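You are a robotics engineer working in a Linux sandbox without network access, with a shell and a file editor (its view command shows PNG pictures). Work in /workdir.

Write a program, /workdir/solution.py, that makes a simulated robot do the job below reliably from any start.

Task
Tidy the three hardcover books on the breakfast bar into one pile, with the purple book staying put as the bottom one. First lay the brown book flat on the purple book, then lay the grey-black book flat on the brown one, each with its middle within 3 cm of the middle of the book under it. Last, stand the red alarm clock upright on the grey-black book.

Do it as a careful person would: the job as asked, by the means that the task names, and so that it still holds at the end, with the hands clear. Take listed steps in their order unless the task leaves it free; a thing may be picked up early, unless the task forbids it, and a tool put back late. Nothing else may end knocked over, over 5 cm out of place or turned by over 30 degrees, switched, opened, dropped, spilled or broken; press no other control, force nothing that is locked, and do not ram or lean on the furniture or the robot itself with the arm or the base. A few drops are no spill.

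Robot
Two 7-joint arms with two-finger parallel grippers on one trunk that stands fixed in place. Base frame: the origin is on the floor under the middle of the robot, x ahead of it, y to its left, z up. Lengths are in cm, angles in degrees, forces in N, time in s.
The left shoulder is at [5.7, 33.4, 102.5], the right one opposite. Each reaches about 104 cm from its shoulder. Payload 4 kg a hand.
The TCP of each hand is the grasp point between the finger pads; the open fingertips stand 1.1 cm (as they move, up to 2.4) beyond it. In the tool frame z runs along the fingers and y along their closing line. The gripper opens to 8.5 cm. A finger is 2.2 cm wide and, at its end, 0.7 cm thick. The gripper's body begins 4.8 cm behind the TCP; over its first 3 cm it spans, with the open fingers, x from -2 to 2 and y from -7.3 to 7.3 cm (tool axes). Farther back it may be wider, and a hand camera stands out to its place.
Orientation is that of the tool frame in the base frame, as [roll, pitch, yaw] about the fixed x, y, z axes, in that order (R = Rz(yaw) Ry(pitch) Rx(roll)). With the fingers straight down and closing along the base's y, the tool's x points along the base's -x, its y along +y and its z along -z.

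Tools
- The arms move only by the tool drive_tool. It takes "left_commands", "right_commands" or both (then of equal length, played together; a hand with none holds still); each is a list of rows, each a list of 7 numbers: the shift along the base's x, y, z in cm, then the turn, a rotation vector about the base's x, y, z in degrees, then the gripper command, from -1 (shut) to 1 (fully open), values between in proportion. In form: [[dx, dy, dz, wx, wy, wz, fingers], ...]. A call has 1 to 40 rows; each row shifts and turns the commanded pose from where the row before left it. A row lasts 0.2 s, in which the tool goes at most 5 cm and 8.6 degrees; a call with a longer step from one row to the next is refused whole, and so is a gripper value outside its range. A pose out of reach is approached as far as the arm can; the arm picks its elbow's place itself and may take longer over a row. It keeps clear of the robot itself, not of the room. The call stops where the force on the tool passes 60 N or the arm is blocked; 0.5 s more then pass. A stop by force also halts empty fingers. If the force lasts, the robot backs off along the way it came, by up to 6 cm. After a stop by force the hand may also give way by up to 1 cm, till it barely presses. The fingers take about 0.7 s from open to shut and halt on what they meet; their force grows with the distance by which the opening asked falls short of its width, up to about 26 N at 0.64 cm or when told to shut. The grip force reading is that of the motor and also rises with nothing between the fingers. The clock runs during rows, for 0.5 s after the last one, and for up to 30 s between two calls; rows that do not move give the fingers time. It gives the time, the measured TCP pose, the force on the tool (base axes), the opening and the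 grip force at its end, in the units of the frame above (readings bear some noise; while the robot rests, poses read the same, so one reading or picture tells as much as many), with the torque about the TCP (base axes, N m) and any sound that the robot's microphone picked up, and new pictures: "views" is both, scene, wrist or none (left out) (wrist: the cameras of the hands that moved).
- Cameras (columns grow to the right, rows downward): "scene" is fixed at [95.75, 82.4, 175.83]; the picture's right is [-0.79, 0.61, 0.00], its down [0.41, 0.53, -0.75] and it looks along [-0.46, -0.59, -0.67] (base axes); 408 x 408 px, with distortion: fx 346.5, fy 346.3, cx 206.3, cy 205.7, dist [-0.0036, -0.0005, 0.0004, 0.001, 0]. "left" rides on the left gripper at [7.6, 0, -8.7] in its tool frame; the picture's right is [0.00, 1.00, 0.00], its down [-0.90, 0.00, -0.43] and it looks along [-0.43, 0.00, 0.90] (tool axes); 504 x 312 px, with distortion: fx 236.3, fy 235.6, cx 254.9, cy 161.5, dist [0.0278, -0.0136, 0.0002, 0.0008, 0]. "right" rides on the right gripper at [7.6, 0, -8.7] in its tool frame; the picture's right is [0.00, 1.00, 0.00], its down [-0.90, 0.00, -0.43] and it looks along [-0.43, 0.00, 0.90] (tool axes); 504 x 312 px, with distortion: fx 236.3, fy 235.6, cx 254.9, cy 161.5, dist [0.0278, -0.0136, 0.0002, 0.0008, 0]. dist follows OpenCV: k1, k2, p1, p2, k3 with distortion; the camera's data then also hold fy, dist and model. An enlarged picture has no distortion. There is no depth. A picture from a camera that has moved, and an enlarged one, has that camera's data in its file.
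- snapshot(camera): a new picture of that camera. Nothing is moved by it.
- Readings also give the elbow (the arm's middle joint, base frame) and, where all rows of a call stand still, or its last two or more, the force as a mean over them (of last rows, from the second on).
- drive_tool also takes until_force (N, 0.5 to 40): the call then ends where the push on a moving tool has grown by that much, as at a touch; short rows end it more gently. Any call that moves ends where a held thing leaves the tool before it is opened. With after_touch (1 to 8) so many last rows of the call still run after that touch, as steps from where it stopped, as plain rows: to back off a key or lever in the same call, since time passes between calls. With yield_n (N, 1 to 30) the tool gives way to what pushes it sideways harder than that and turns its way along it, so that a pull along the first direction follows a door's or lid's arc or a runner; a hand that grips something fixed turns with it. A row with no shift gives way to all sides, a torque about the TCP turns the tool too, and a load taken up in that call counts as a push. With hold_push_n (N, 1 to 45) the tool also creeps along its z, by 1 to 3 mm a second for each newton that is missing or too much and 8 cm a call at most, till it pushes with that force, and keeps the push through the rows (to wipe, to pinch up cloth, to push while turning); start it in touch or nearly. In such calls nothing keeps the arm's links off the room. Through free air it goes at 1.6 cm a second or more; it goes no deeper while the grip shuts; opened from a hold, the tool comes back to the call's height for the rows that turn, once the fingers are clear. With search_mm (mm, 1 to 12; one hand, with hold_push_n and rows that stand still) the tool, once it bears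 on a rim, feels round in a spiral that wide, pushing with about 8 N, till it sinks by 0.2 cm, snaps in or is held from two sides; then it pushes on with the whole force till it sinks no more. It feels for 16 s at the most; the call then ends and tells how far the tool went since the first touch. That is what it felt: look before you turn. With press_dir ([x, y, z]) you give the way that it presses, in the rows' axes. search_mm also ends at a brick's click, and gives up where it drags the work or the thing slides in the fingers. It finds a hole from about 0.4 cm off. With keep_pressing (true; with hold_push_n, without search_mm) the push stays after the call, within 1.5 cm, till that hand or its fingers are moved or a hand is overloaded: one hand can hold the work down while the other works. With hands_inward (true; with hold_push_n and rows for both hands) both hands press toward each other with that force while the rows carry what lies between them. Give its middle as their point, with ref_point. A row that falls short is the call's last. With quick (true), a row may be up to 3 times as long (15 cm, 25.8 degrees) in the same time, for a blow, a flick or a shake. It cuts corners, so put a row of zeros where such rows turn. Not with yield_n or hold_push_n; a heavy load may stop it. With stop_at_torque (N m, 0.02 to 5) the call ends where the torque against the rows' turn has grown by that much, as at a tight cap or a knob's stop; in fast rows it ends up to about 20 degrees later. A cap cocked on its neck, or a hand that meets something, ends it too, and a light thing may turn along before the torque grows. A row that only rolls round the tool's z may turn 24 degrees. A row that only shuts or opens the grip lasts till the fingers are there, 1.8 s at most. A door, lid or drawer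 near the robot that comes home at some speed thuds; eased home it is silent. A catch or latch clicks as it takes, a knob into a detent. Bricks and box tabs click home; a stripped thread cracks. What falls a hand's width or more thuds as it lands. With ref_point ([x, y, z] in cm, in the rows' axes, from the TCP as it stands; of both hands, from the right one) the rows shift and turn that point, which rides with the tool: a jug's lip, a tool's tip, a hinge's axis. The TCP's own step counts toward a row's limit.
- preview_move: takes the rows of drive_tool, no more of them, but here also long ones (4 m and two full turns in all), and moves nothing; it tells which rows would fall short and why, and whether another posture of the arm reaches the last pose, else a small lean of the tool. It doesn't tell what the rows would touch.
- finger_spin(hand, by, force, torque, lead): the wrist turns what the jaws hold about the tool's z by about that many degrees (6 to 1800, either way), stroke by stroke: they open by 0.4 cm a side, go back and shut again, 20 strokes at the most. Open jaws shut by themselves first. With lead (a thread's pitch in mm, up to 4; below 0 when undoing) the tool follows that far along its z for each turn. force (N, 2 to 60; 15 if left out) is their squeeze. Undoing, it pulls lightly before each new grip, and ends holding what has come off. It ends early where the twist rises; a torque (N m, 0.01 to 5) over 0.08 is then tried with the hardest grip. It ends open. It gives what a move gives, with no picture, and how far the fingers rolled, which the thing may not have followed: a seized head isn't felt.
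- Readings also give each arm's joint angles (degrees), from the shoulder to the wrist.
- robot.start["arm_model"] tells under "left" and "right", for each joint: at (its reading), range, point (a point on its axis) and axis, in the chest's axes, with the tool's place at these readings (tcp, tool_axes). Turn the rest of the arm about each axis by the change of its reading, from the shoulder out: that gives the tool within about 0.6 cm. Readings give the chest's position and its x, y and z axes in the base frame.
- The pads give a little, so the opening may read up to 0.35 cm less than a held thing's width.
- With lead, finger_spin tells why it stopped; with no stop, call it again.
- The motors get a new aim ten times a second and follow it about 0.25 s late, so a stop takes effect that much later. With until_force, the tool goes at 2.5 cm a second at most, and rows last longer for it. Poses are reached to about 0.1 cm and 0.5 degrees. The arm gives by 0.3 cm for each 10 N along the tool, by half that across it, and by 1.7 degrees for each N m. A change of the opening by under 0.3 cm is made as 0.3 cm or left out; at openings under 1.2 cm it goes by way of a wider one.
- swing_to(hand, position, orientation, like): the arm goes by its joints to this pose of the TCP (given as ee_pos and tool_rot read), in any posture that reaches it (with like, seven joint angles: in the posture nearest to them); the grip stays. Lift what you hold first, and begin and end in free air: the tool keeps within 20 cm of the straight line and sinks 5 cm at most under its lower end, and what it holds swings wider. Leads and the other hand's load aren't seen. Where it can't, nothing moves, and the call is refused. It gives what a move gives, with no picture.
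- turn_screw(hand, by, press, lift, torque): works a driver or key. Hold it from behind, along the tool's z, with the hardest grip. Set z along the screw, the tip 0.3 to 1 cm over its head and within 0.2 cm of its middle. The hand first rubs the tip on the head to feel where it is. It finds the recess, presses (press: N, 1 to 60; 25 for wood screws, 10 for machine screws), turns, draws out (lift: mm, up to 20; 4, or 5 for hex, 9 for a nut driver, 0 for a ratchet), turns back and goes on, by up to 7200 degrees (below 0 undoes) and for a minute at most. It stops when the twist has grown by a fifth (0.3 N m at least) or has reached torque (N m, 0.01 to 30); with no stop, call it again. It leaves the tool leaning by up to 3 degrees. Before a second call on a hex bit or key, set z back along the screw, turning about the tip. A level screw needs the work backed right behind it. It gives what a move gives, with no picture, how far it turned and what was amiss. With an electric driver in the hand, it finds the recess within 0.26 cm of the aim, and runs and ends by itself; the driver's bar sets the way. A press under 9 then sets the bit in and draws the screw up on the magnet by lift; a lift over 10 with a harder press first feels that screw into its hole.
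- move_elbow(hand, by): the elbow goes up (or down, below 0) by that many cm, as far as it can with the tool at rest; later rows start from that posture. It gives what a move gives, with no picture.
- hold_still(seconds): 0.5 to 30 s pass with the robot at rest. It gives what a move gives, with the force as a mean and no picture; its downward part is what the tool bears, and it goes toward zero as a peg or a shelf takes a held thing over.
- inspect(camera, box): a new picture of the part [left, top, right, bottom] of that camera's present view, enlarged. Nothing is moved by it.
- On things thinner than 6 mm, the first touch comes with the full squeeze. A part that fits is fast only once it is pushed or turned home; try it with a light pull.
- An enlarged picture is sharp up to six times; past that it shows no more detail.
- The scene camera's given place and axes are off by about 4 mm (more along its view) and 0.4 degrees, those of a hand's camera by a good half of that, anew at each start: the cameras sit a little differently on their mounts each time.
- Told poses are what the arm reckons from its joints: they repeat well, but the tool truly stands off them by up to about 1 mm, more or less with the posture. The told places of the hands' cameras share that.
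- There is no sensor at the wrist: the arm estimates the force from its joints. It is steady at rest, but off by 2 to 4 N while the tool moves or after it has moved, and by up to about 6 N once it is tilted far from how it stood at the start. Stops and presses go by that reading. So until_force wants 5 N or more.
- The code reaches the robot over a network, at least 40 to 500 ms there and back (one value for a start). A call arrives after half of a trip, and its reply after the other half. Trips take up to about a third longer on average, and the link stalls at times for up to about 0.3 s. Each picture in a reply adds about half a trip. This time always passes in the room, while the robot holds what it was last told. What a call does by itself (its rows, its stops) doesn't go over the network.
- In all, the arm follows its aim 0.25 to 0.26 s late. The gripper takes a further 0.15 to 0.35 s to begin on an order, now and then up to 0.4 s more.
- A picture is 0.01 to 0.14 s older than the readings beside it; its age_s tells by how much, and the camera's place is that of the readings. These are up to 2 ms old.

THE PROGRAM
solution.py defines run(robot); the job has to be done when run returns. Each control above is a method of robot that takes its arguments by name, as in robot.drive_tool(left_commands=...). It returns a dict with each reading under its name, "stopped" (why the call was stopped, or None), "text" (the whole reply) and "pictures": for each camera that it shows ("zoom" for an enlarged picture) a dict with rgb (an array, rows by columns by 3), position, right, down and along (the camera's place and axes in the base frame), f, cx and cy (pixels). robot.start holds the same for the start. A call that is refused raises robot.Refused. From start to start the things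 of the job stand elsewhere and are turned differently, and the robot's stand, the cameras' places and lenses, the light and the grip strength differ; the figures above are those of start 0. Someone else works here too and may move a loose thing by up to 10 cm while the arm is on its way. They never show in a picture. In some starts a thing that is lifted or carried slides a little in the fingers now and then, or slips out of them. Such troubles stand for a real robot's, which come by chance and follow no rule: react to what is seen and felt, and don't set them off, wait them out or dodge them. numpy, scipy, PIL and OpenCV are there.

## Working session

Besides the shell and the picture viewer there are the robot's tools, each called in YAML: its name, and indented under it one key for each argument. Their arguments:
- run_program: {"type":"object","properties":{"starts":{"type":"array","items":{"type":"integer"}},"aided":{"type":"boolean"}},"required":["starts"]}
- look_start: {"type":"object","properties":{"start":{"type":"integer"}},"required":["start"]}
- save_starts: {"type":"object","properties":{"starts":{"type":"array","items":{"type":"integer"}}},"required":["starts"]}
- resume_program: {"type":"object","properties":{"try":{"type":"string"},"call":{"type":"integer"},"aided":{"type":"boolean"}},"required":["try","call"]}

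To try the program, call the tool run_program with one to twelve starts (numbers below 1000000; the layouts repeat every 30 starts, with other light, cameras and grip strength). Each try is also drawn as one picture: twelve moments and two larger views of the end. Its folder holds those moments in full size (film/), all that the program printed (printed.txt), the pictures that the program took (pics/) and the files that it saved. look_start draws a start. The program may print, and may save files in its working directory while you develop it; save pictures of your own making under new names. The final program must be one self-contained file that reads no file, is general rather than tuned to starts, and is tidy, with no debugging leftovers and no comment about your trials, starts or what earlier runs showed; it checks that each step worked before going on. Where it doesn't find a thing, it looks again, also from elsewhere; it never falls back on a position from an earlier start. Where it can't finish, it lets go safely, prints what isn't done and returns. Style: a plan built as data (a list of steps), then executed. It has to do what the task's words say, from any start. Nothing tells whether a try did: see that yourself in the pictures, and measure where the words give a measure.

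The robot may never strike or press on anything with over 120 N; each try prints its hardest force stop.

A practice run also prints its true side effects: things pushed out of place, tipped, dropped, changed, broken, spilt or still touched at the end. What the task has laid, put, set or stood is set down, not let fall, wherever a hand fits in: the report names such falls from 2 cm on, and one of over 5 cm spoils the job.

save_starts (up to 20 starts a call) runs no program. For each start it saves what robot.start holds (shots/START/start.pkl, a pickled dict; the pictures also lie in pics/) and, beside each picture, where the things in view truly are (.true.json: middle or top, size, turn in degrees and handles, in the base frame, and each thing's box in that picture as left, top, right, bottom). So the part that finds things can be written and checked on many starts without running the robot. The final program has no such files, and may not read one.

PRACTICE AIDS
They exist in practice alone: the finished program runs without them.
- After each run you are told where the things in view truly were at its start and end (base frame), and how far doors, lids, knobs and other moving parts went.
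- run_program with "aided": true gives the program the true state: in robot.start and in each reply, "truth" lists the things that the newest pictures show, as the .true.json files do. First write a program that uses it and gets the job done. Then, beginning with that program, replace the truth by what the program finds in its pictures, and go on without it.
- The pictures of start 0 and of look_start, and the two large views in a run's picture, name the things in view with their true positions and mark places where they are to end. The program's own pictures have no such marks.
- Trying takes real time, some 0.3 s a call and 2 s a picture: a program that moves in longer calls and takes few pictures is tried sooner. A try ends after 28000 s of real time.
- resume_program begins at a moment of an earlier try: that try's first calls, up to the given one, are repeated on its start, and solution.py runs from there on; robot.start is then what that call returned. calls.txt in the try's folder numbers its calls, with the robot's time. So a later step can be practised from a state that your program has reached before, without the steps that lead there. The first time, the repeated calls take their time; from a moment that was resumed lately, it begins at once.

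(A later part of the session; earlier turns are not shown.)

run_program:
  starts: [0,2,3,4,5,6,7,8,9,10,11,12]
  aided: true

```text
start 0: the program ran to its end; ended at 350 s after 203 calls; force stops 0; side effects: none; picture: runs/013_start0/film.png
truly, at the start (base frame, cm): book middle [71.8, 34.5, 93.2], turned -46.0 degrees; book middle [71.5, 7.6, 93.0], turned 0.0 degrees; book middle [71.0, -22.0, 93.1], turned 0.0 degrees; alarm clock middle [87.0, 17.7, 99.1], turned 49.0 degrees
truly, at the end (base frame, cm): book middle [73.4, 12.2, 96.1], turned -35.0 degrees; book middle [71.5, 7.6, 93.0], turned -20.0 degrees; book middle [69.1, 12.9, 99.4], turned -26.0 degrees; alarm clock middle [87.0, 17.7, 99.1], turned 49.0 degrees
truly, parts that move: kitchen scale tare button slides from 0 (shut) to 2 (open) mm: -0 at the start, -0 to -0 on the way, -0 at the end
Trouble: the grey-black book has been moved
Not done: centre the brown book on the purple book
Not done: centre the grey-black book on the brown book
Not done: stand the alarm clock on the grey-black book

start 2: the program ran to its end; ended at 177 s after 112 calls; force stops 0; side effects: none; picture: runs/013_start2/film.png
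truly, at the start (base frame, cm): book middle [66.8, 29.5, 93.2], turned -46.0 degrees; book middle [66.5, 2.6, 93.0], turned 0.0 degrees; book middle [66.0, -27.0, 93.1], turned 0.0 degrees; alarm clock middle [84.2, -4.7, 99.1], turned 5.0 degrees
truly, at the end (base frame, cm): book middle [66.7, 2.6, 96.1], turned -2.0 degrees; book middle [66.5, 2.6, 93.0], turned 0.0 degrees; book middle [66.8, 2.6, 99.4], turned -3.0 degrees; alarm clock middle [67.0, 2.9, 108.6], turned 20.0 degrees
truly, parts that move: kitchen scale tare button slides from 0 (shut) to 2 (open) mm: -0 at the start, -0 to -0 on the way, -0 at the end; kitchen faucet tap lever turns from 0 (shut) to 40 (open) degrees: -0 at the start, -0 to -0 on the way, -0 at the end; kitchen faucet spout turns from 0 (shut) to 60 (open) degrees: 40 at the start, 40 to 40 on the way, 40 at the end
Trouble: the right hand did not get where it was sent
Done: the books are piled and the clock stands on them.

start 3: the program ran to its end; ended at 184 s after 116 calls; force stops 0; side effects: none; picture: runs/013_start3/film.png
truly, at the start (base frame, cm): book middle [66.8, 34.5, 93.2], turned -46.0 degrees; book middle [66.5, 7.6, 93.0], turned 0.0 degrees; book middle [66.0, -22.0, 93.1], turned 0.0 degrees; alarm clock middle [84.2, 12.9, 99.1], turned 61.0 degrees
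truly, at the end (base frame, cm): book middle [66.7, 7.5, 96.1], turned 1.0 degrees; book middle [66.5, 7.6, 93.0], turned 0.0 degrees; book middle [66.7, 7.6, 99.4], turned 2.0 degrees; alarm clock middle [67.7, 7.0, 108.6], turned 10.0 degrees
truly, parts that move: kitchen scale tare button slides from 0 (shut) to 2 (open) mm: -0 at the start, -0 to -0 on the way, -0 at the end; kitchen faucet tap lever turns from 0 (shut) to 40 (open) degrees: -0 at the start, -0 to -0 on the way, -0 at the end
Trouble: the brown book has been moved
Done: the books are piled and the clock stands on them.

start 4: the program ran to its end; ended at 274 s after 205 calls; force stops 0; side effects: book on the floor; book was dropped, not set down; picture: runs/013_start4/film.png
truly, at the start (base frame, cm): book middle [61.8, 24.5, 93.2], turned -46.0 degrees; book middle [61.5, -2.4, 93.0], turned 0.0 degrees; book middle [61.0, -32.0, 93.1], turned 0.0 degrees; alarm clock middle [76.4, 6.3, 99.1], turned -126.0 degrees
truly, at the end (base frame, cm): book middle [61.3, -2.5, 96.1], turned -2.0 degrees; book middle [61.5, -2.4, 93.0], turned 0.0 degrees; book middle [38.3, 1.5, 1.6], turned 70.0 degrees; alarm clock middle [76.4, 6.3, 99.1], turned -126.0 degrees
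truly, parts that move: kitchen scale tare button slides from 0 (shut) to 2 (open) mm: -0 at the start, -0 to -0 on the way, -0 at the end
Trouble: the left hand did not get where it was sent
Trouble: the right hand did not get where it was sent
Trouble: not to be seen: grey-black book
Trouble: the right hand did not get where it was sent
Trouble: the right hand did not get where it was sent
Trouble: not to be seen: grey-black book
Trouble: not to be seen: grey-black book
Trouble: not to be seen: grey-black book
Trouble: not to be seen: grey-black book
Trouble: not to be seen: grey-black book
Trouble: the right hand did not get where it was sent
Trouble: not to be seen: grey-black book
Trouble: not to be seen: grey-black book
Trouble: not to be seen: grey-black book
Trouble: not to be seen: grey-black book
Not done: lay the grey-black book on the brown book
Not done: centre the grey-black book on the brown book
Not done: stand the alarm clock on the grey-black book

start 5: the program ran to its end; ended at 368 s after 223 calls; force stops 0; side effects: alarm clock tipped; alarm clock was dropped, not set down; picture: runs/013_start5/film.png
truly, at the start (base frame, cm): book middle [61.8, 34.5, 93.2], turned -46.0 degrees; book middle [61.5, 7.6, 93.0], turned 0.0 degrees; book middle [61.0, -22.0, 93.1], turned 0.0 degrees; alarm clock middle [75.9, -10.4, 99.1], turned 165.0 degrees
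truly, at the end (base frame, cm): book middle [61.5, 7.5, 96.1], turned 2.0 degrees; book middle [61.5, 7.6, 93.0], turned 1.0 degrees; book middle [61.6, 7.3, 99.4], turned 2.0 degrees; alarm clock middle [83.7, -1.2, 94.0], turned 68.0 degrees
truly, parts that move: kitchen scale tare button slides from 0 (shut) to 2 (open) mm: -0 at the start, -0 to -0 on the way, -0 at the end; kitchen faucet tap lever turns from 0 (shut) to 40 (open) degrees: -0 at the start, -0 to -0 on the way, -0 at the end
Trouble: the clock slipped out of the fingers
Trouble: the fingers missed the clock's handle
Trouble: the fingers missed the clock's handle
Trouble: the fingers missed the clock's handle
Trouble: the fingers missed the clock's handle
Trouble: the fingers missed the clock's handle
Trouble: the fingers missed the clock's handle
Trouble: the fingers missed the clock's handle
Trouble: the fingers missed the clock's handle
Trouble: the fingers missed the clock's handle
Trouble: the fingers missed the clock's handle
Trouble: the fingers missed the clock's handle
Not done: stand the alarm clock on the grey-black book

start 6: the program ran to its end; ended at 162 s after 94 calls; force stops 0; side effects: none; picture: runs/013_start6/film.png
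truly, at the start (base frame, cm): book middle [66.8, 34.5, 93.2], turned -46.0 degrees; book middle [66.5, 7.6, 93.0], turned 0.0 degrees; book middle [66.0, -22.0, 93.1], turned 0.0 degrees; alarm clock middle [81.6, 20.0, 99.1], turned 158.0 degrees
truly, at the end (base frame, cm): book middle [67.0, 7.6, 96.1], turned 3.0 degrees; book middle [66.5, 7.6, 93.0], turned 1.0 degrees; book middle [67.0, 7.4, 99.4], turned 4.0 degrees; alarm clock middle [67.4, 7.2, 108.6], turned 155.0 degrees
truly, parts that move: kitchen scale tare button slides from 0 (shut) to 2 (open) mm: -0 at the start, -0 to -0 on the way, -0 at the end
Done: the books are piled and the clock stands on them.

start 7: the program ran to its end; ended at 150 s after 94 calls; force stops 0; side effects: none; picture: runs/013_start7/film.png
truly, at the start (base frame, cm): book middle [61.8, 29.5, 93.2], turned -46.0 degrees; book middle [61.5, 2.6, 93.0], turned 0.0 degrees; book middle [61.0, -27.0, 93.1], turned 0.0 degrees; alarm clock middle [77.6, 23.9, 99.1], turned 26.0 degrees
truly, at the end (base frame, cm): book middle [61.3, 2.6, 96.1], turned 1.0 degrees; book middle [61.5, 2.6, 93.0], turned 0.0 degrees; book middle [61.3, 2.4, 99.4], turned 0.0 degrees; alarm clock middle [61.8, 2.5, 108.6], turned 15.0 degrees
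truly, parts that move: kitchen scale tare button slides from 0 (shut) to 2 (open) mm: -0 at the start, -0 to -0 on the way, -0 at the end
Done: the books are piled and the clock stands on them.

start 8: the program ran to its end; ended at 157 s after 97 calls; force stops 0; side effects: none; picture: runs/013_start8/film.png
truly, at the start (base frame, cm): book middle [71.8, 24.5, 93.2], turned -46.0 degrees; book middle [71.5, -2.4, 93.0], turned 0.0 degrees; book middle [71.0, -32.0, 93.1], turned 0.0 degrees; alarm clock middle [90.4, -10.4, 99.1], turned -21.0 degrees
truly, at the end (base frame, cm): book middle [71.6, -2.6, 96.1], turned 2.0 degrees; book middle [71.5, -2.4, 93.0], turned 1.0 degrees; book middle [72.1, -2.8, 99.4], turned 1.0 degrees; alarm clock middle [73.9, -2.5, 108.6], turned 16.0 degrees
truly, parts that move: kitchen scale tare button slides from 0 (shut) to 2 (open) mm: -0 at the start, -0 to -0 on the way, -0 at the end; kitchen faucet tap lever turns from 0 (shut) to 40 (open) degrees: -0 at the start, -0 to -0 on the way, -0 at the end; kitchen faucet spout turns from 0 (shut) to 60 (open) degrees: 40 at the start, 40 to 40 on the way, 40 at the end
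Done: the books are piled and the clock stands on them.

start 9: the program ran to its end; ended at 194 s after 116 calls; force stops 0; side effects: none; picture: runs/013_start9/film.png
truly, at the start (base frame, cm): book middle [71.8, 34.5, 93.2], turned -46.0 degrees; book middle [71.5, 7.6, 93.0], turned 0.0 degrees; book middle [71.0, -22.0, 93.1], turned 0.0 degrees; alarm clock middle [86.3, 1.8, 99.1], turned -31.0 degrees
truly, at the end (base frame, cm): book middle [71.7, 7.6, 96.1], turned -2.0 degrees; book middle [71.5, 7.6, 93.0], turned -1.0 degrees; book middle [72.3, 7.8, 99.4], turned -1.0 degrees; alarm clock middle [73.1, 7.5, 108.6], turned -24.0 degrees
truly, parts that move: kitchen scale tare button slides from 0 (shut) to 2 (open) mm: -0 at the start, -0 to -0 on the way, -0 at the end; kitchen faucet tap lever turns from 0 (shut) to 40 (open) degrees: -0 at the start, -0 to -0 on the way, -0 at the end
Trouble: the grey-black book has been moved
Done: the books are piled and the clock stands on them.

start 10: the program ran to its end; ended at 200 s after 116 calls; force stops 0; side effects: none; picture: runs/013_start10/film.png
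truly, at the start (base frame, cm): book middle [66.8, 29.5, 93.2], turned -46.0 degrees; book middle [66.5, 2.6, 93.0], turned 0.0 degrees; book middle [66.0, -27.0, 93.1], turned 0.0 degrees; alarm clock middle [80.0, -21.9, 99.1], turned 61.0 degrees
truly, at the end (base frame, cm): book middle [66.3, 2.5, 96.1], turned 3.0 degrees; book middle [66.5, 2.6, 93.0], turned 1.0 degrees; book middle [66.3, 1.9, 99.4], turned 2.0 degrees; alarm clock middle [66.1, 2.3, 108.6], turned 45.0 degrees
truly, parts that move: kitchen scale tare button slides from 0 (shut) to 2 (open) mm: -0 at the start, -0 to -0 on the way, -0 at the end; kitchen faucet tap lever turns from 0 (shut) to 40 (open) degrees: -0 at the start, -0 to -0 on the way, -0 at the end
Trouble: the grey-black book has been moved
Done: the books are piled and the clock stands on them.

start 11: the program ran to its end; ended at 167 s after 96 calls; force stops 0; side effects: none; picture: runs/013_start11/film.png
truly, at the start (base frame, cm): book middle [66.8, 24.5, 93.2], turned -46.0 degrees; book middle [66.5, -2.4, 93.0], turned 0.0 degrees; book middle [66.0, -32.0, 93.1], turned 0.0 degrees; alarm clock middle [80.3, -18.5, 99.1], turned -65.0 degrees
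truly, at the end (base frame, cm): book middle [66.4, -2.6, 96.1], turned 0.0 degrees; book middle [66.5, -2.4, 93.0], turned 1.0 degrees; book middle [66.3, -2.7, 99.4], turned -1.0 degrees; alarm clock middle [66.8, -2.3, 108.6], turned -15.0 degrees
truly, parts that move: kitchen scale tare button slides from 0 (shut) to 2 (open) mm: -0 at the start, -0 to -0 on the way, -0 at the end; kitchen faucet tap lever turns from 0 (shut) to 40 (open) degrees: -0 at the start, -0 to -0 on the way, -0 at the end
Done: the books are piled and the clock stands on them.

start 12: the program ran to its end; ended at 155 s after 94 calls; force stops 0; side effects: none; picture: runs/013_start12/film.png
truly, at the start (base frame, cm): book middle [61.8, 29.5, 93.2], turned -46.0 degrees; book middle [61.5, 2.6, 93.0], turned 0.0 degrees; book middle [61.0, -27.0, 93.1], turned 0.0 degrees; alarm clock middle [76.1, 14.6, 99.1], turned -151.0 degrees
truly, at the end (base frame, cm): book middle [61.6, 2.5, 96.1], turned 2.0 degrees; book middle [61.5, 2.6, 93.0], turned 1.0 degrees; book middle [61.5, 2.3, 99.4], turned 2.0 degrees; alarm clock middle [62.0, 2.5, 108.6], turned -165.0 degrees
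truly, parts that move: kitchen scale tare button slides from 0 (shut) to 2 (open) mm: -0 at the start, -0 to -0 on the way, -0 at the end
Done: the books are piled and the clock stands on them.
```

```bash
cd /workdir; cat > dev/lg.sh <<'E'
#!/bin/sh
# lg.sh RUN FROM TO
awk -v a=$2 -v b=$3 '/^[0-9]+ /{n=$1} n>=a && n<=b' /workdir/runs/$1/log.txt | sed -e 's/_run_module_as_main>//; s/_run_code>//; s/\[._run_code., /[/' | cut -c1-${4:-230}
E
chmod +x dev/lg.sh; dev/lg.sh 013_start0 9 100 | grep -v "clock True" | grep -v views_from.left | grep -v views_from.right
```

```text
9 snap left ['first_look', 'views_from', 'view'] 
10 snap right ['first_look', 'views_from', 'view'] 
12 snap left ['survey', 'views_from', 'view'] 
13 snap right ['survey', 'views_from', 'view'] 
      book grey-black True [ 70.53 -21.8   94.7 ] [-0.2  0.   0. ] err [-0.47  0.2   0.  ]
      book brown True [72.04 34.39 94.9 ] [-0.4  0.   0. ] err [ 0.24 -0.11  0.  ]
      book purple True [71.67  7.41 94.4 ] [-0.2  0.   0. ] err [ 0.17 -0.19 -0.05]
## Next: lay the brown book on the purple book
14 t=16.4 lay_book>move left n=1 p=[63.12, 23.66, 123.98] r=[-179.9, -29.9, -0.1] F=[1.0, 0.6, 0.8] gap=8.53 q=[-140, -23, -125, 57, -23, 79, 6] 
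15 t=20.1 lay_book>take_book>move right n=15 p=[55.85, 31.2, 93.21] r=[90.2, 0.1, 109.7] F=[-1.1, -1.8, 1.5] gap=5.84 q=[99, 86, 68, 77, 86, 21, -77] 
16 snap left ['lay_book', 'take_book', 'view'] 
      book brown True [72.09 34.51 94.9 ] [0. 0. 0.] err [0.29 0.01 0.  ]
17 t=21.8 lay_book>take_book>move right n=1 p=[59.63, 32.57, 93.21] r=[89.9, -0.2, 109.9] F=[-2.5, -2.5, 1.5] gap=5.84 q=[94, 86, 67, 70, 84, 21, -74] 
18 snap left ['lay_book', 'take_book', 'view'] 
      book brown True [72.1  34.52 94.9 ] [0.2 0.  0. ] err [0.3  0.02 0.  ]
19 t=24.1 lay_book>take_book>feel right n=8 p=[63.39, 33.87, 93.24] r=[90.0, -0.2, 110.3] F=[-4.0, -1.9, 1.6] gap=5.84 q=[88, 86, 65, 62, 82, 22, -68] 
20 t=26.8 lay_book>take_book>open_to right n=4 p=[63.39, 33.88, 93.17] r=[90.0, -0.1, 110.3] F=[-3.7, -2.4, 1.6] gap=3.35 q=[88, 86, 65, 62, 82, 22, -68] 
21 t=28.1 lay_book>take_book>move right n=4 p=[61.16, 33.92, 93.26] r=[90.3, -0.2, 110.2] F=[-1.3, -2.9, -2.4] gap=3.35 q=[90, 86, 65, 65, 82, 22, -68] 
22 t=29.9 lay_book>take_book>open_to right n=4 p=[61.17, 33.86, 93.4] r=[90.1, 0.2, 110.2] F=[-3.4, -0.3, 3.7] gap=5.84 q=[90, 86, 65, 65, 82, 22, -68] 
23 snap left ['lay_book', 'take_book', 'view'] TRUTH brown=[69.6, 34.5, 93.2] yaw-23.0 tilt90 z[91.5, 94.9]
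      book brown True [69.81 34.54 94.9 ] [0.2 0.  0. ] err [0.21 0.04 0.  ]
24 t=31.6 lay_book>take_book>feel right n=5 p=[63.32, 34.32, 93.18] r=[89.7, -0.1, 110.2] F=[-4.7, -2.2, 2.4] gap=5.84 q=[87, 86, 64, 61, 81, 23, -66] 
25 t=33.6 lay_book>take_book>open_to right n=4 p=[63.3, 34.32, 93.16] r=[89.7, -0.1, 110.2] F=[-5.5, -2.3, 2.6] gap=3.35 q=[87, 86, 64, 61, 81, 23, -66] 
26 t=35.1 lay_book>move right n=4 p=[63.34, 34.27, 97.9] r=[90.1, -0.1, 110.3] F=[-2.0, -2.8, -7.2] gap=3.35 q=[88, 81, 64, 63, 82, 20, -63] 
27 snap left ['lay_book', 'view'] TRUTH brown=[69.6, 34.5, 97.9] yaw-166.0 tilt90 z[96.1, 99.6]
      book purple True [71.83  7.5  94.4 ] [0.1 0.  0. ] err [ 0.33 -0.1  -0.05]
28 t=40.2 lay_book>move right n=21 p=[61.1, 7.34, 97.92] r=[89.8, -0.2, 110.1] F=[-2.1, -2.8, -5.7] gap=3.35 q=[85, 67, 55, 118, 153, 56, -128] 
29 snap left ['lay_book', 'view'] TRUTH brown=[67.4, 7.4, 97.9] yaw150.0 tilt90 z[96.1, 99.6]
      book purple True [71.83  7.5  94.4 ] [0.1 0.  0. ] err [ 0.33 -0.1  -0.05]
30 t=41.9 lay_book>feel right n=4 p=[61.15, 7.43, 96.16] r=[89.7, -0.1, 110.1] F=[-1.9, -3.1, -4.9] gap=3.35 q=[84, 69, 54, 117, 151, 57, -129] 
31 t=43.7 lay_book>open_to right n=4 p=[61.14, 7.43, 96.14] r=[89.7, 0.0, 110.1] F=[-1.4, -3.0, 0.9] gap=5.45 q=[85, 70, 55, 117, 151, 57, -130] 
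32 t=44.9 lay_book>move right n=3 p=[55.52, 5.33, 96.2] r=[89.8, -0.1, 110.2] F=[-1.0, -2.5, 1.6] gap=5.45 q=[91, 69, 54, 127, 148, 61, -132] 
33 t=45.6 stand_back right n=1 p=[55.55, 5.38, 96.18] r=[89.8, -0.1, 110.2] F=[-1.6, -2.8, 1.2] gap=5.45 q=[91, 69, 54, 127, 148, 61, -132] 
34 t=50.7 stand_back right n=15 p=[63.17, -12.45, 123.86] r=[-179.6, -30.0, 0.1] F=[-1.6, -1.0, 1.1] gap=8.53 q=[19, 24, -13, 49, 19, 81, -28] 
36 snap left ['survey', 'views_from', 'view'] TRUTH brown=[67.5, 7.5, 96.1] yaw0.0 tilt90 z[94.4, 97.8]
37 snap right ['survey', 'views_from', 'view'] 
      book grey-black True [ 70.49 -21.82  94.7 ] [-0.4  0.   0. ] err [-0.51  0.18  0.  ]
      book brown True [67.37  7.43 97.8 ] [0.4 0.  0. ] err [-0.13 -0.07  0.  ]
      book purple True [71.83  7.5  94.4 ] [0.1 0.  0. ] err [ 0.33 -0.1  -0.05]
## Next: centre the brown book on the purple book
38 t=54.8 centre_book>slide_book left n=10 p=[57.02, 7.48, 103.81] r=[-179.8, -40.1, 0.4] F=[0.6, 0.3, -1.0] gap=8.53 q=[-103, -27, -122, 100, -7, 29, -25] 
38 t=54.8 centre_book>slide_book right n=10 p=[63.19, -24.41, 123.99] r=[179.8, -29.7, -0.2] F=[-2.0, -1.9, -0.5] gap=8.53 q=[4, 18, -12, 57, 12, 76, -15] 
39 t=58.3 centre_book>slide_book>feel left n=15 p=[57.04, 7.43, 96.72] r=[179.7, -39.8, 0.2] F=[0.5, 1.3, 1.4] gap=8.53 q=[-109, -31, -129, 107, -13, 17, -22] 
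40 t=61.3 centre_book>slide_book>feel left n=12 p=[62.65, 7.44, 96.76] r=[-179.7, -40.0, -0.3] F=[-4.2, 1.8, 0.8] gap=8.53 q=[-119, -34, -135, 98, -15, 20, -17] 
41 t=62.0 centre_book>slide_book>move left n=1 p=[61.76, 7.45, 96.75] r=[-179.8, -40.0, -0.2] F=[1.2, 0.4, 0.1] gap=8.53 q=[-117, -34, -134, 100, -15, 19, -18] 
42 t=63.8 centre_book>slide_book>move left n=6 p=[61.72, 7.47, 115.83] r=[-179.8, -39.9, -0.3] F=[0.2, 0.3, -0.4] gap=8.53 q=[-114, -24, -128, 77, -6, 50, -20] 
43 t=65.2 stand_back>open_to left n=4 p=[61.75, 7.43, 115.8] r=[-179.7, -40.0, -0.3] F=[0.0, 0.5, -0.3] gap=8.53 q=[-114, -24, -128, 77, -6, 50, -20] 
44 t=66.9 stand_back left n=6 p=[55.34, 7.48, 123.46] r=[-179.8, -40.0, -0.3] F=[0.6, -0.5, -1.2] gap=8.53 q=[-102, -17, -122, 72, 3, 62, -26] 
46 snap left ['survey', 'views_from', 'view'] TRUTH brown=[71.6, 7.5, 96.1] yaw0.0 tilt90 z[94.4, 97.8]
47 snap right ['survey', 'views_from', 'view'] 
      book grey-black True [ 70.5  -21.78  94.7 ] [-0.2  0.   0. ] err [-0.5   0.22  0.  ]
      book brown True [71.79  7.46 97.8 ] [-0.7  0.   0. ] err [ 0.19 -0.04  0.  ]
      book purple True [71.83  7.5  94.4 ] [0.1 0.  0. ] err [ 0.33 -0.1  -0.05]
## Next: lay the grey-black book on the brown book
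48 t=70.0 lay_book>move right n=1 p=[63.16, -10.07, 124.02] r=[179.5, -30.1, 0.4] F=[-1.5, -3.1, -1.2] gap=8.53 q=[23, 26, -12, 45, 21, 84, -30] 
49 t=74.5 lay_book>take_book>move left n=15 p=[55.11, -21.74, 93.08] r=[-89.7, -0.1, -90.0] F=[-0.2, 0.2, 0.8] gap=5.64 q=[-86, -79, -128, 74, 66, 43, -51] 
50 snap right ['lay_book', 'take_book', 'view'] 
      book grey-black True [ 70.48 -21.59  94.7 ] [-0.2  0.   0. ] err [-0.52  0.41  0.  ]
51 t=75.6 lay_book>take_book>move left n=2 p=[59.17, -21.5, 93.13] r=[-89.7, -0.1, -90.0] F=[-1.4, 0.4, -0.5] gap=5.64 q=[-90, -80, -127, 71, 68, 41, -51] 
52 snap right ['lay_book', 'take_book', 'view'] TRUTH grey-black=[73.0, -24.6, 93.1] yaw2.0 tilt90 z[91.5, 94.7]
      book grey-black True [ 71.61 -23.07  94.7 ] [0.6 0.  0. ] err [-1.39  1.53  0.  ]
## Trouble: the grey-black book has been moved
53 t=76.8 stand_back left n=2 p=[55.43, -21.56, 93.14] r=[-90.1, 0.1, -90.1] F=[0.5, 0.1, 0.2] gap=5.64 q=[-86, -79, -127, 75, 66, 42, -51] 
54 t=81.2 stand_back left n=15 p=[63.23, 27.51, 123.93] r=[-179.8, -29.8, 0.0] F=[-0.1, 0.4, 0.7] gap=8.53 q=[-156, -18, -147, 58, -12, 76, 4] 
56 snap left ['survey', 'views_from', 'view'] TRUTH grey-black=[75.0, -27.3, 93.1] yaw-21.0 tilt90 z[91.5, 94.7]
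57 snap right ['survey', 'views_from', 'view'] 
      book grey-black True [ 74.39 -26.82  94.7 ] [1.3 0.  0. ] err [-0.61  0.48  0.  ]
      book brown True [71.76  7.45 97.8 ] [-0.5  0.   0. ] err [ 0.16 -0.05  0.  ]
      book purple True [71.83  7.5  94.4 ] [0.1 0.  0. ] err [ 0.33 -0.1  -0.05]
## Next: lay the grey-black book on the brown book
58 t=86.3 lay_book>slide_book left n=11 p=[63.17, 39.43, 123.96] r=[-179.9, -29.8, 0.0] F=[0.3, 0.0, -0.6] gap=8.53 q=[-164, -21, -132, 58, -28, 80, 24] 
58 t=86.3 lay_book>slide_book right n=11 p=[84.1, -26.96, 103.86] r=[179.7, -35.2, -0.2] F=[-0.2, -3.3, 0.6] gap=8.53 q=[2, 45, -10, 52, 15, 49, -13] 
59 t=90.6 lay_book>slide_book>feel right n=19 p=[84.17, -26.9, 94.4] r=[180.0, -34.7, -0.4] F=[-2.6, -1.8, 0.5] gap=8.53 q=[1, 49, -10, 62, 18, 36, -17] 
60 t=93.8 lay_book>slide_book>feel right n=13 p=[78.03, -26.91, 94.79] r=[-180.0, -35.2, -0.7] F=[3.9, -2.3, 2.4] gap=8.53 q=[2, 40, -7, 78, 19, 28, -21] 
61 t=94.5 lay_book>slide_book>move right n=1 p=[78.91, -26.93, 94.52] r=[-180.0, -34.9, -0.7] F=[-2.3, -1.3, -1.0] gap=8.53 q=[2, 41, -8, 76, 19, 29, -21] 
62 t=96.6 lay_book>slide_book>move right n=7 p=[78.94, -26.87, 115.88] r=[-179.9, -35.2, -0.7] F=[-0.8, -1.9, 0.7] gap=8.53 q=[2, 36, -12, 46, 14, 64, -12] 
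63 t=98.0 stand_back>open_to right n=4 p=[78.95, -26.89, 115.87] r=[-179.9, -35.2, -0.7] F=[-0.9, -1.7, 0.2] gap=8.53 q=[2, 36, -12, 46, 14, 64, -12] 
64 t=99.8 stand_back right n=6 p=[73.18, -26.85, 124.07] r=[-179.9, -35.2, -0.7] F=[-0.6, -1.7, -0.2] gap=8.53 q=[2, 29, -12, 44, 12, 74, -11] 
66 snap left ['survey', 'views_from', 'view'] TRUTH grey-black=[70.2, -27.2, 93.1] yaw0.0 tilt90 z[91.5, 94.7]
67 snap right ['survey', 'views_from', 'view'] 
      book grey-black True [ 69.7  -26.62  94.7 ] [-0.4  0.   0. ] err [-0.5   0.58  0.  ]
      book brown True [71.74  7.45 97.8 ] [-0.5  0.   0. ] err [ 0.14 -0.05  0.  ]
      book purple True [71.83  7.5  94.4 ] [0.1 0.  0. ] err [ 0.33 -0.1  -0.05]
## Next: lay the grey-black book on the brown book
68 t=102.7 lay_book>move right n=1 p=[63.19, -12.97, 123.98] r=[-180.0, -29.6, 0.3] F=[-1.4, -1.3, 0.3] gap=8.53 q=[20, 24, -11, 48, 18, 82, -27] 
69 t=107.2 lay_book>take_book>move left n=16 p=[55.06, -25.74, 93.18] r=[-89.7, 0.1, -95.1] F=[0.1, -0.9, -0.1] gap=5.64 q=[-87, -78, -130, 71, 72, 42, -53] 
70 snap right ['lay_book', 'take_book', 'view'] 
      book grey-black True [ 69.7  -26.65  94.7 ] [-0.4  0.   0. ] err [-0.5   0.55  0.  ]
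71 t=108.2 lay_book>take_book>move left n=2 p=[59.07, -26.17, 93.07] r=[-90.3, 0.0, -95.7] F=[-0.3, 0.7, -0.5] gap=5.64 q=[-92, -80, -129, 67, 73, 39, -52] 
72 snap right ['lay_book', 'take_book', 'view'] 
      book grey-black True [ 69.7  -26.64  94.7 ] [-0.5  0.   0. ] err [-0.5   0.56  0.  ]
73 t=110.5 lay_book>take_book>feel left n=8 p=[63.07, -26.44, 93.06] r=[-89.9, -0.1, -95.7] F=[-1.6, 1.2, 0.7] gap=5.64 q=[-97, -81, -129, 62, 73, 38, -51] 
74 t=112.5 lay_book>take_book>open_to left n=4 p=[63.02, -26.4, 93.44] r=[-89.5, -0.2, -95.1] F=[-0.9, 2.2, 3.3] gap=3.16 q=[-97, -81, -129, 61, 72, 39, -50] 
75 t=113.4 lay_book>take_book>move left n=2 p=[62.38, -26.36, 93.44] r=[-89.7, -0.2, -95.2] F=[4.0, 0.4, 5.4] gap=3.16 q=[-96, -81, -129, 62, 72, 39, -50] 
76 t=115.8 lay_book>take_book>open_to left n=4 p=[62.37, -26.36, 93.44] r=[-89.7, -0.2, -95.2] F=[0.3, 0.8, 0.4] gap=5.64 q=[-96, -81, -129, 62, 72, 39, -50] 
77 snap right ['lay_book', 'take_book', 'view'] TRUTH grey-black=[69.5, -27.2, 93.1] yaw0.0 tilt90 z[91.5, 94.7]
      book grey-black True [ 69.03 -26.65  94.7 ] [-0.3  0.   0. ] err [-0.47  0.55  0.  ]
78 t=116.9 lay_book>take_book>feel left n=2 p=[62.71, -26.78, 92.51] r=[-90.5, 0.4, -95.7] F=[-1.3, 1.1, 0.6] gap=5.64 q=[-96, -81, -129, 61, 72, 38, -49] 
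79 t=118.8 lay_book>take_book>open_to left n=4 p=[62.67, -26.87, 93.27] r=[-89.6, 0.1, -95.8] F=[-2.7, 0.6, 6.6] gap=3.25 q=[-96, -81, -129, 61, 72, 38, -50] 
80 t=121.4 lay_book>move left n=6 p=[62.74, -26.74, 100.45] r=[-91.0, 0.2, -95.8] F=[-1.2, -1.0, -5.5] gap=3.16 q=[-96, -73, -129, 64, 72, 36, -42] 
81 snap right ['lay_book', 'view'] TRUTH grey-black=[69.6, -27.1, 100.0] yaw159.0 tilt90 z[98.2, 101.7]
      book brown True [71.17  7.46 97.8 ] [-0.3  0.   0. ] err [-0.43 -0.04  0.  ]
82 t=127.2 lay_book>move left n=25 p=[60.94, 6.87, 101.17] r=[-90.9, 0.3, -90.4] F=[1.5, -0.1, -6.6] gap=3.16 q=[-97, -61, -121, 124, 142, 47, -119] 
83 snap right ['lay_book', 'view'] TRUTH brown=[73.4, 12.2, 96.1] yaw-71.0 tilt90 z[94.4, 97.8] grey-black=[67.8, 7.4, 100.7] yaw162.0 tilt90 z[98.9, 102.5]
      book brown True [72.86 11.67 97.8 ] [-10.8   0.    0. ] err [-0.54 -0.53  0.  ]
84 t=128.9 lay_book>move left n=4 p=[62.26, 11.94, 101.21] r=[-90.9, 0.3, -86.1] F=[0.5, 0.0, -6.2] gap=3.16 q=[-102, -61, -121, 125, 144, 48, -122] 
85 snap right ['lay_book', 'view'] TRUTH grey-black=[69.1, 12.9, 100.7] yaw164.0 tilt90 z[98.9, 102.5]
      book brown True [72.86 11.67 97.8 ] [-10.8   0.    0. ] err [-0.54 -0.53  0.  ]
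86 t=130.5 lay_book>feel left n=4 p=[62.29, 11.88, 99.76] r=[-89.8, 0.0, -86.2] F=[-0.1, 0.6, 1.3] gap=3.16 q=[-102, -64, -122, 125, 142, 51, -123] 
87 t=133.1 lay_book>open_to left n=4 p=[62.29, 11.87, 99.75] r=[-89.6, 0.0, -86.2] F=[0.7, 0.2, -0.8] gap=5.24 q=[-102, -64, -122, 125, 142, 51, -123] 
88 t=135.0 lay_book>move left n=3 p=[56.33, 11.49, 99.33] r=[-90.7, 0.2, -86.2] F=[-1.0, 0.2, -0.5] gap=5.24 q=[-94, -63, -123, 132, 137, 51, -122] 
89 t=135.8 stand_back left n=1 p=[55.66, 11.42, 99.33] r=[-90.8, 0.2, -86.2] F=[0.3, -0.7, -0.4] gap=5.24 q=[-93, -63, -123, 133, 136, 51, -122] 
90 t=140.2 stand_back left n=13 p=[63.26, 27.53, 124.06] r=[-179.6, -30.0, -0.4] F=[0.6, 0.1, 0.8] gap=8.53 q=[-152, -19, -142, 58, -15, 76, 6] 
92 snap left ['survey', 'views_from', 'view'] TRUTH grey-black=[69.1, 12.9, 99.4] yaw-26.0 tilt90 z[97.8, 101.0]
93 snap right ['survey', 'views_from', 'view'] 
      book grey-black True [ 69.08  12.85 101.  ] [9.2 0.  0. ] err [-0.02 -0.05  0.  ]
      book brown True [72.86 11.67 97.8 ] [-10.8   0.    0. ] err [-0.54 -0.53  0.  ]
      book purple True [71.83  7.5  94.4 ] [0.1 0.  0. ] err [ 0.33 -0.1  -0.05]
## Next: centre the brown book on the purple book
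94 t=144.0 centre_book>slide_book left n=7 p=[73.05, 26.11, 107.08] r=[179.9, -20.5, 0.1] F=[0.7, 0.2, 0.3] gap=8.53 q=[-157, -42, -135, 52, -33, 75, 12] 
94 t=144.0 centre_book>slide_book right n=7 p=[63.06, -24.5, 123.94] r=[-179.9, -30.2, -0.1] F=[-0.9, 0.3, 0.2] gap=8.53 q=[5, 17, -10, 59, 10, 75, -14] 
95 t=146.3 centre_book>slide_book>open_to left n=4 p=[73.03, 26.1, 106.93] r=[179.9, -20.4, 0.1] F=[1.0, 0.2, 0.1] gap=0.0 q=[-157, -42, -135, 52, -33, 75, 12] 
96 t=150.5 centre_book>slide_book>feel left n=17 p=[73.09, 26.07, 99.63] r=[-179.9, -19.9, 0.0] F=[-0.6, 1.3, 1.2] gap=0.0 q=[-156, -44, -137, 63, -33, 64, 15] STOP stopped in row 17 (left hand): the force on the tool changed by a
      >> stopped in row 17 (left hand): the force on the tool changed by as much as was asked; the commanded pose now lies on the row's line, as far along as the tool got
97 t=152.8 centre_book>slide_book>move left n=7 p=[73.04, 26.04, 119.91] r=[-179.6, -20.0, -0.2] F=[-0.1, -1.5, 0.4] gap=0.0 q=[-174, -49, -139, 3, -38, 109, -3] 
98 t=155.1 centre_book>slide_book>open_to left n=4 p=[73.06, 26.08, 119.91] r=[-179.8, -19.9, -0.1] F=[-0.9, -1.4, 0.9] gap=8.53 q=[-175, -50, -140, 1, -38, 110, -4] 
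99 t=156.5 stand_back>open_to left n=4 p=[73.06, 26.08, 119.9] r=[-179.8, -19.9, -0.1] F=[-1.4, -1.3, 0.8] gap=8.53 q=[-175, -50, -140, 1, -38, 110, -4] 
100 t=157.2 stand_back left n=6 p=[73.06, 26.08, 119.9] r=[-179.8, -19.9, -0.1] F=[-1.0, -1.2, 0.7] gap=8.53 q=[-175, -50, -140, 1, -38, 110, -4] 
      >> left hand out of reach, approached as far as the arm can: row 1 (row 1: joint 1, 4 at its end (1 is at the shoulder); short by 1.7 cm and 0.0 degrees)
```

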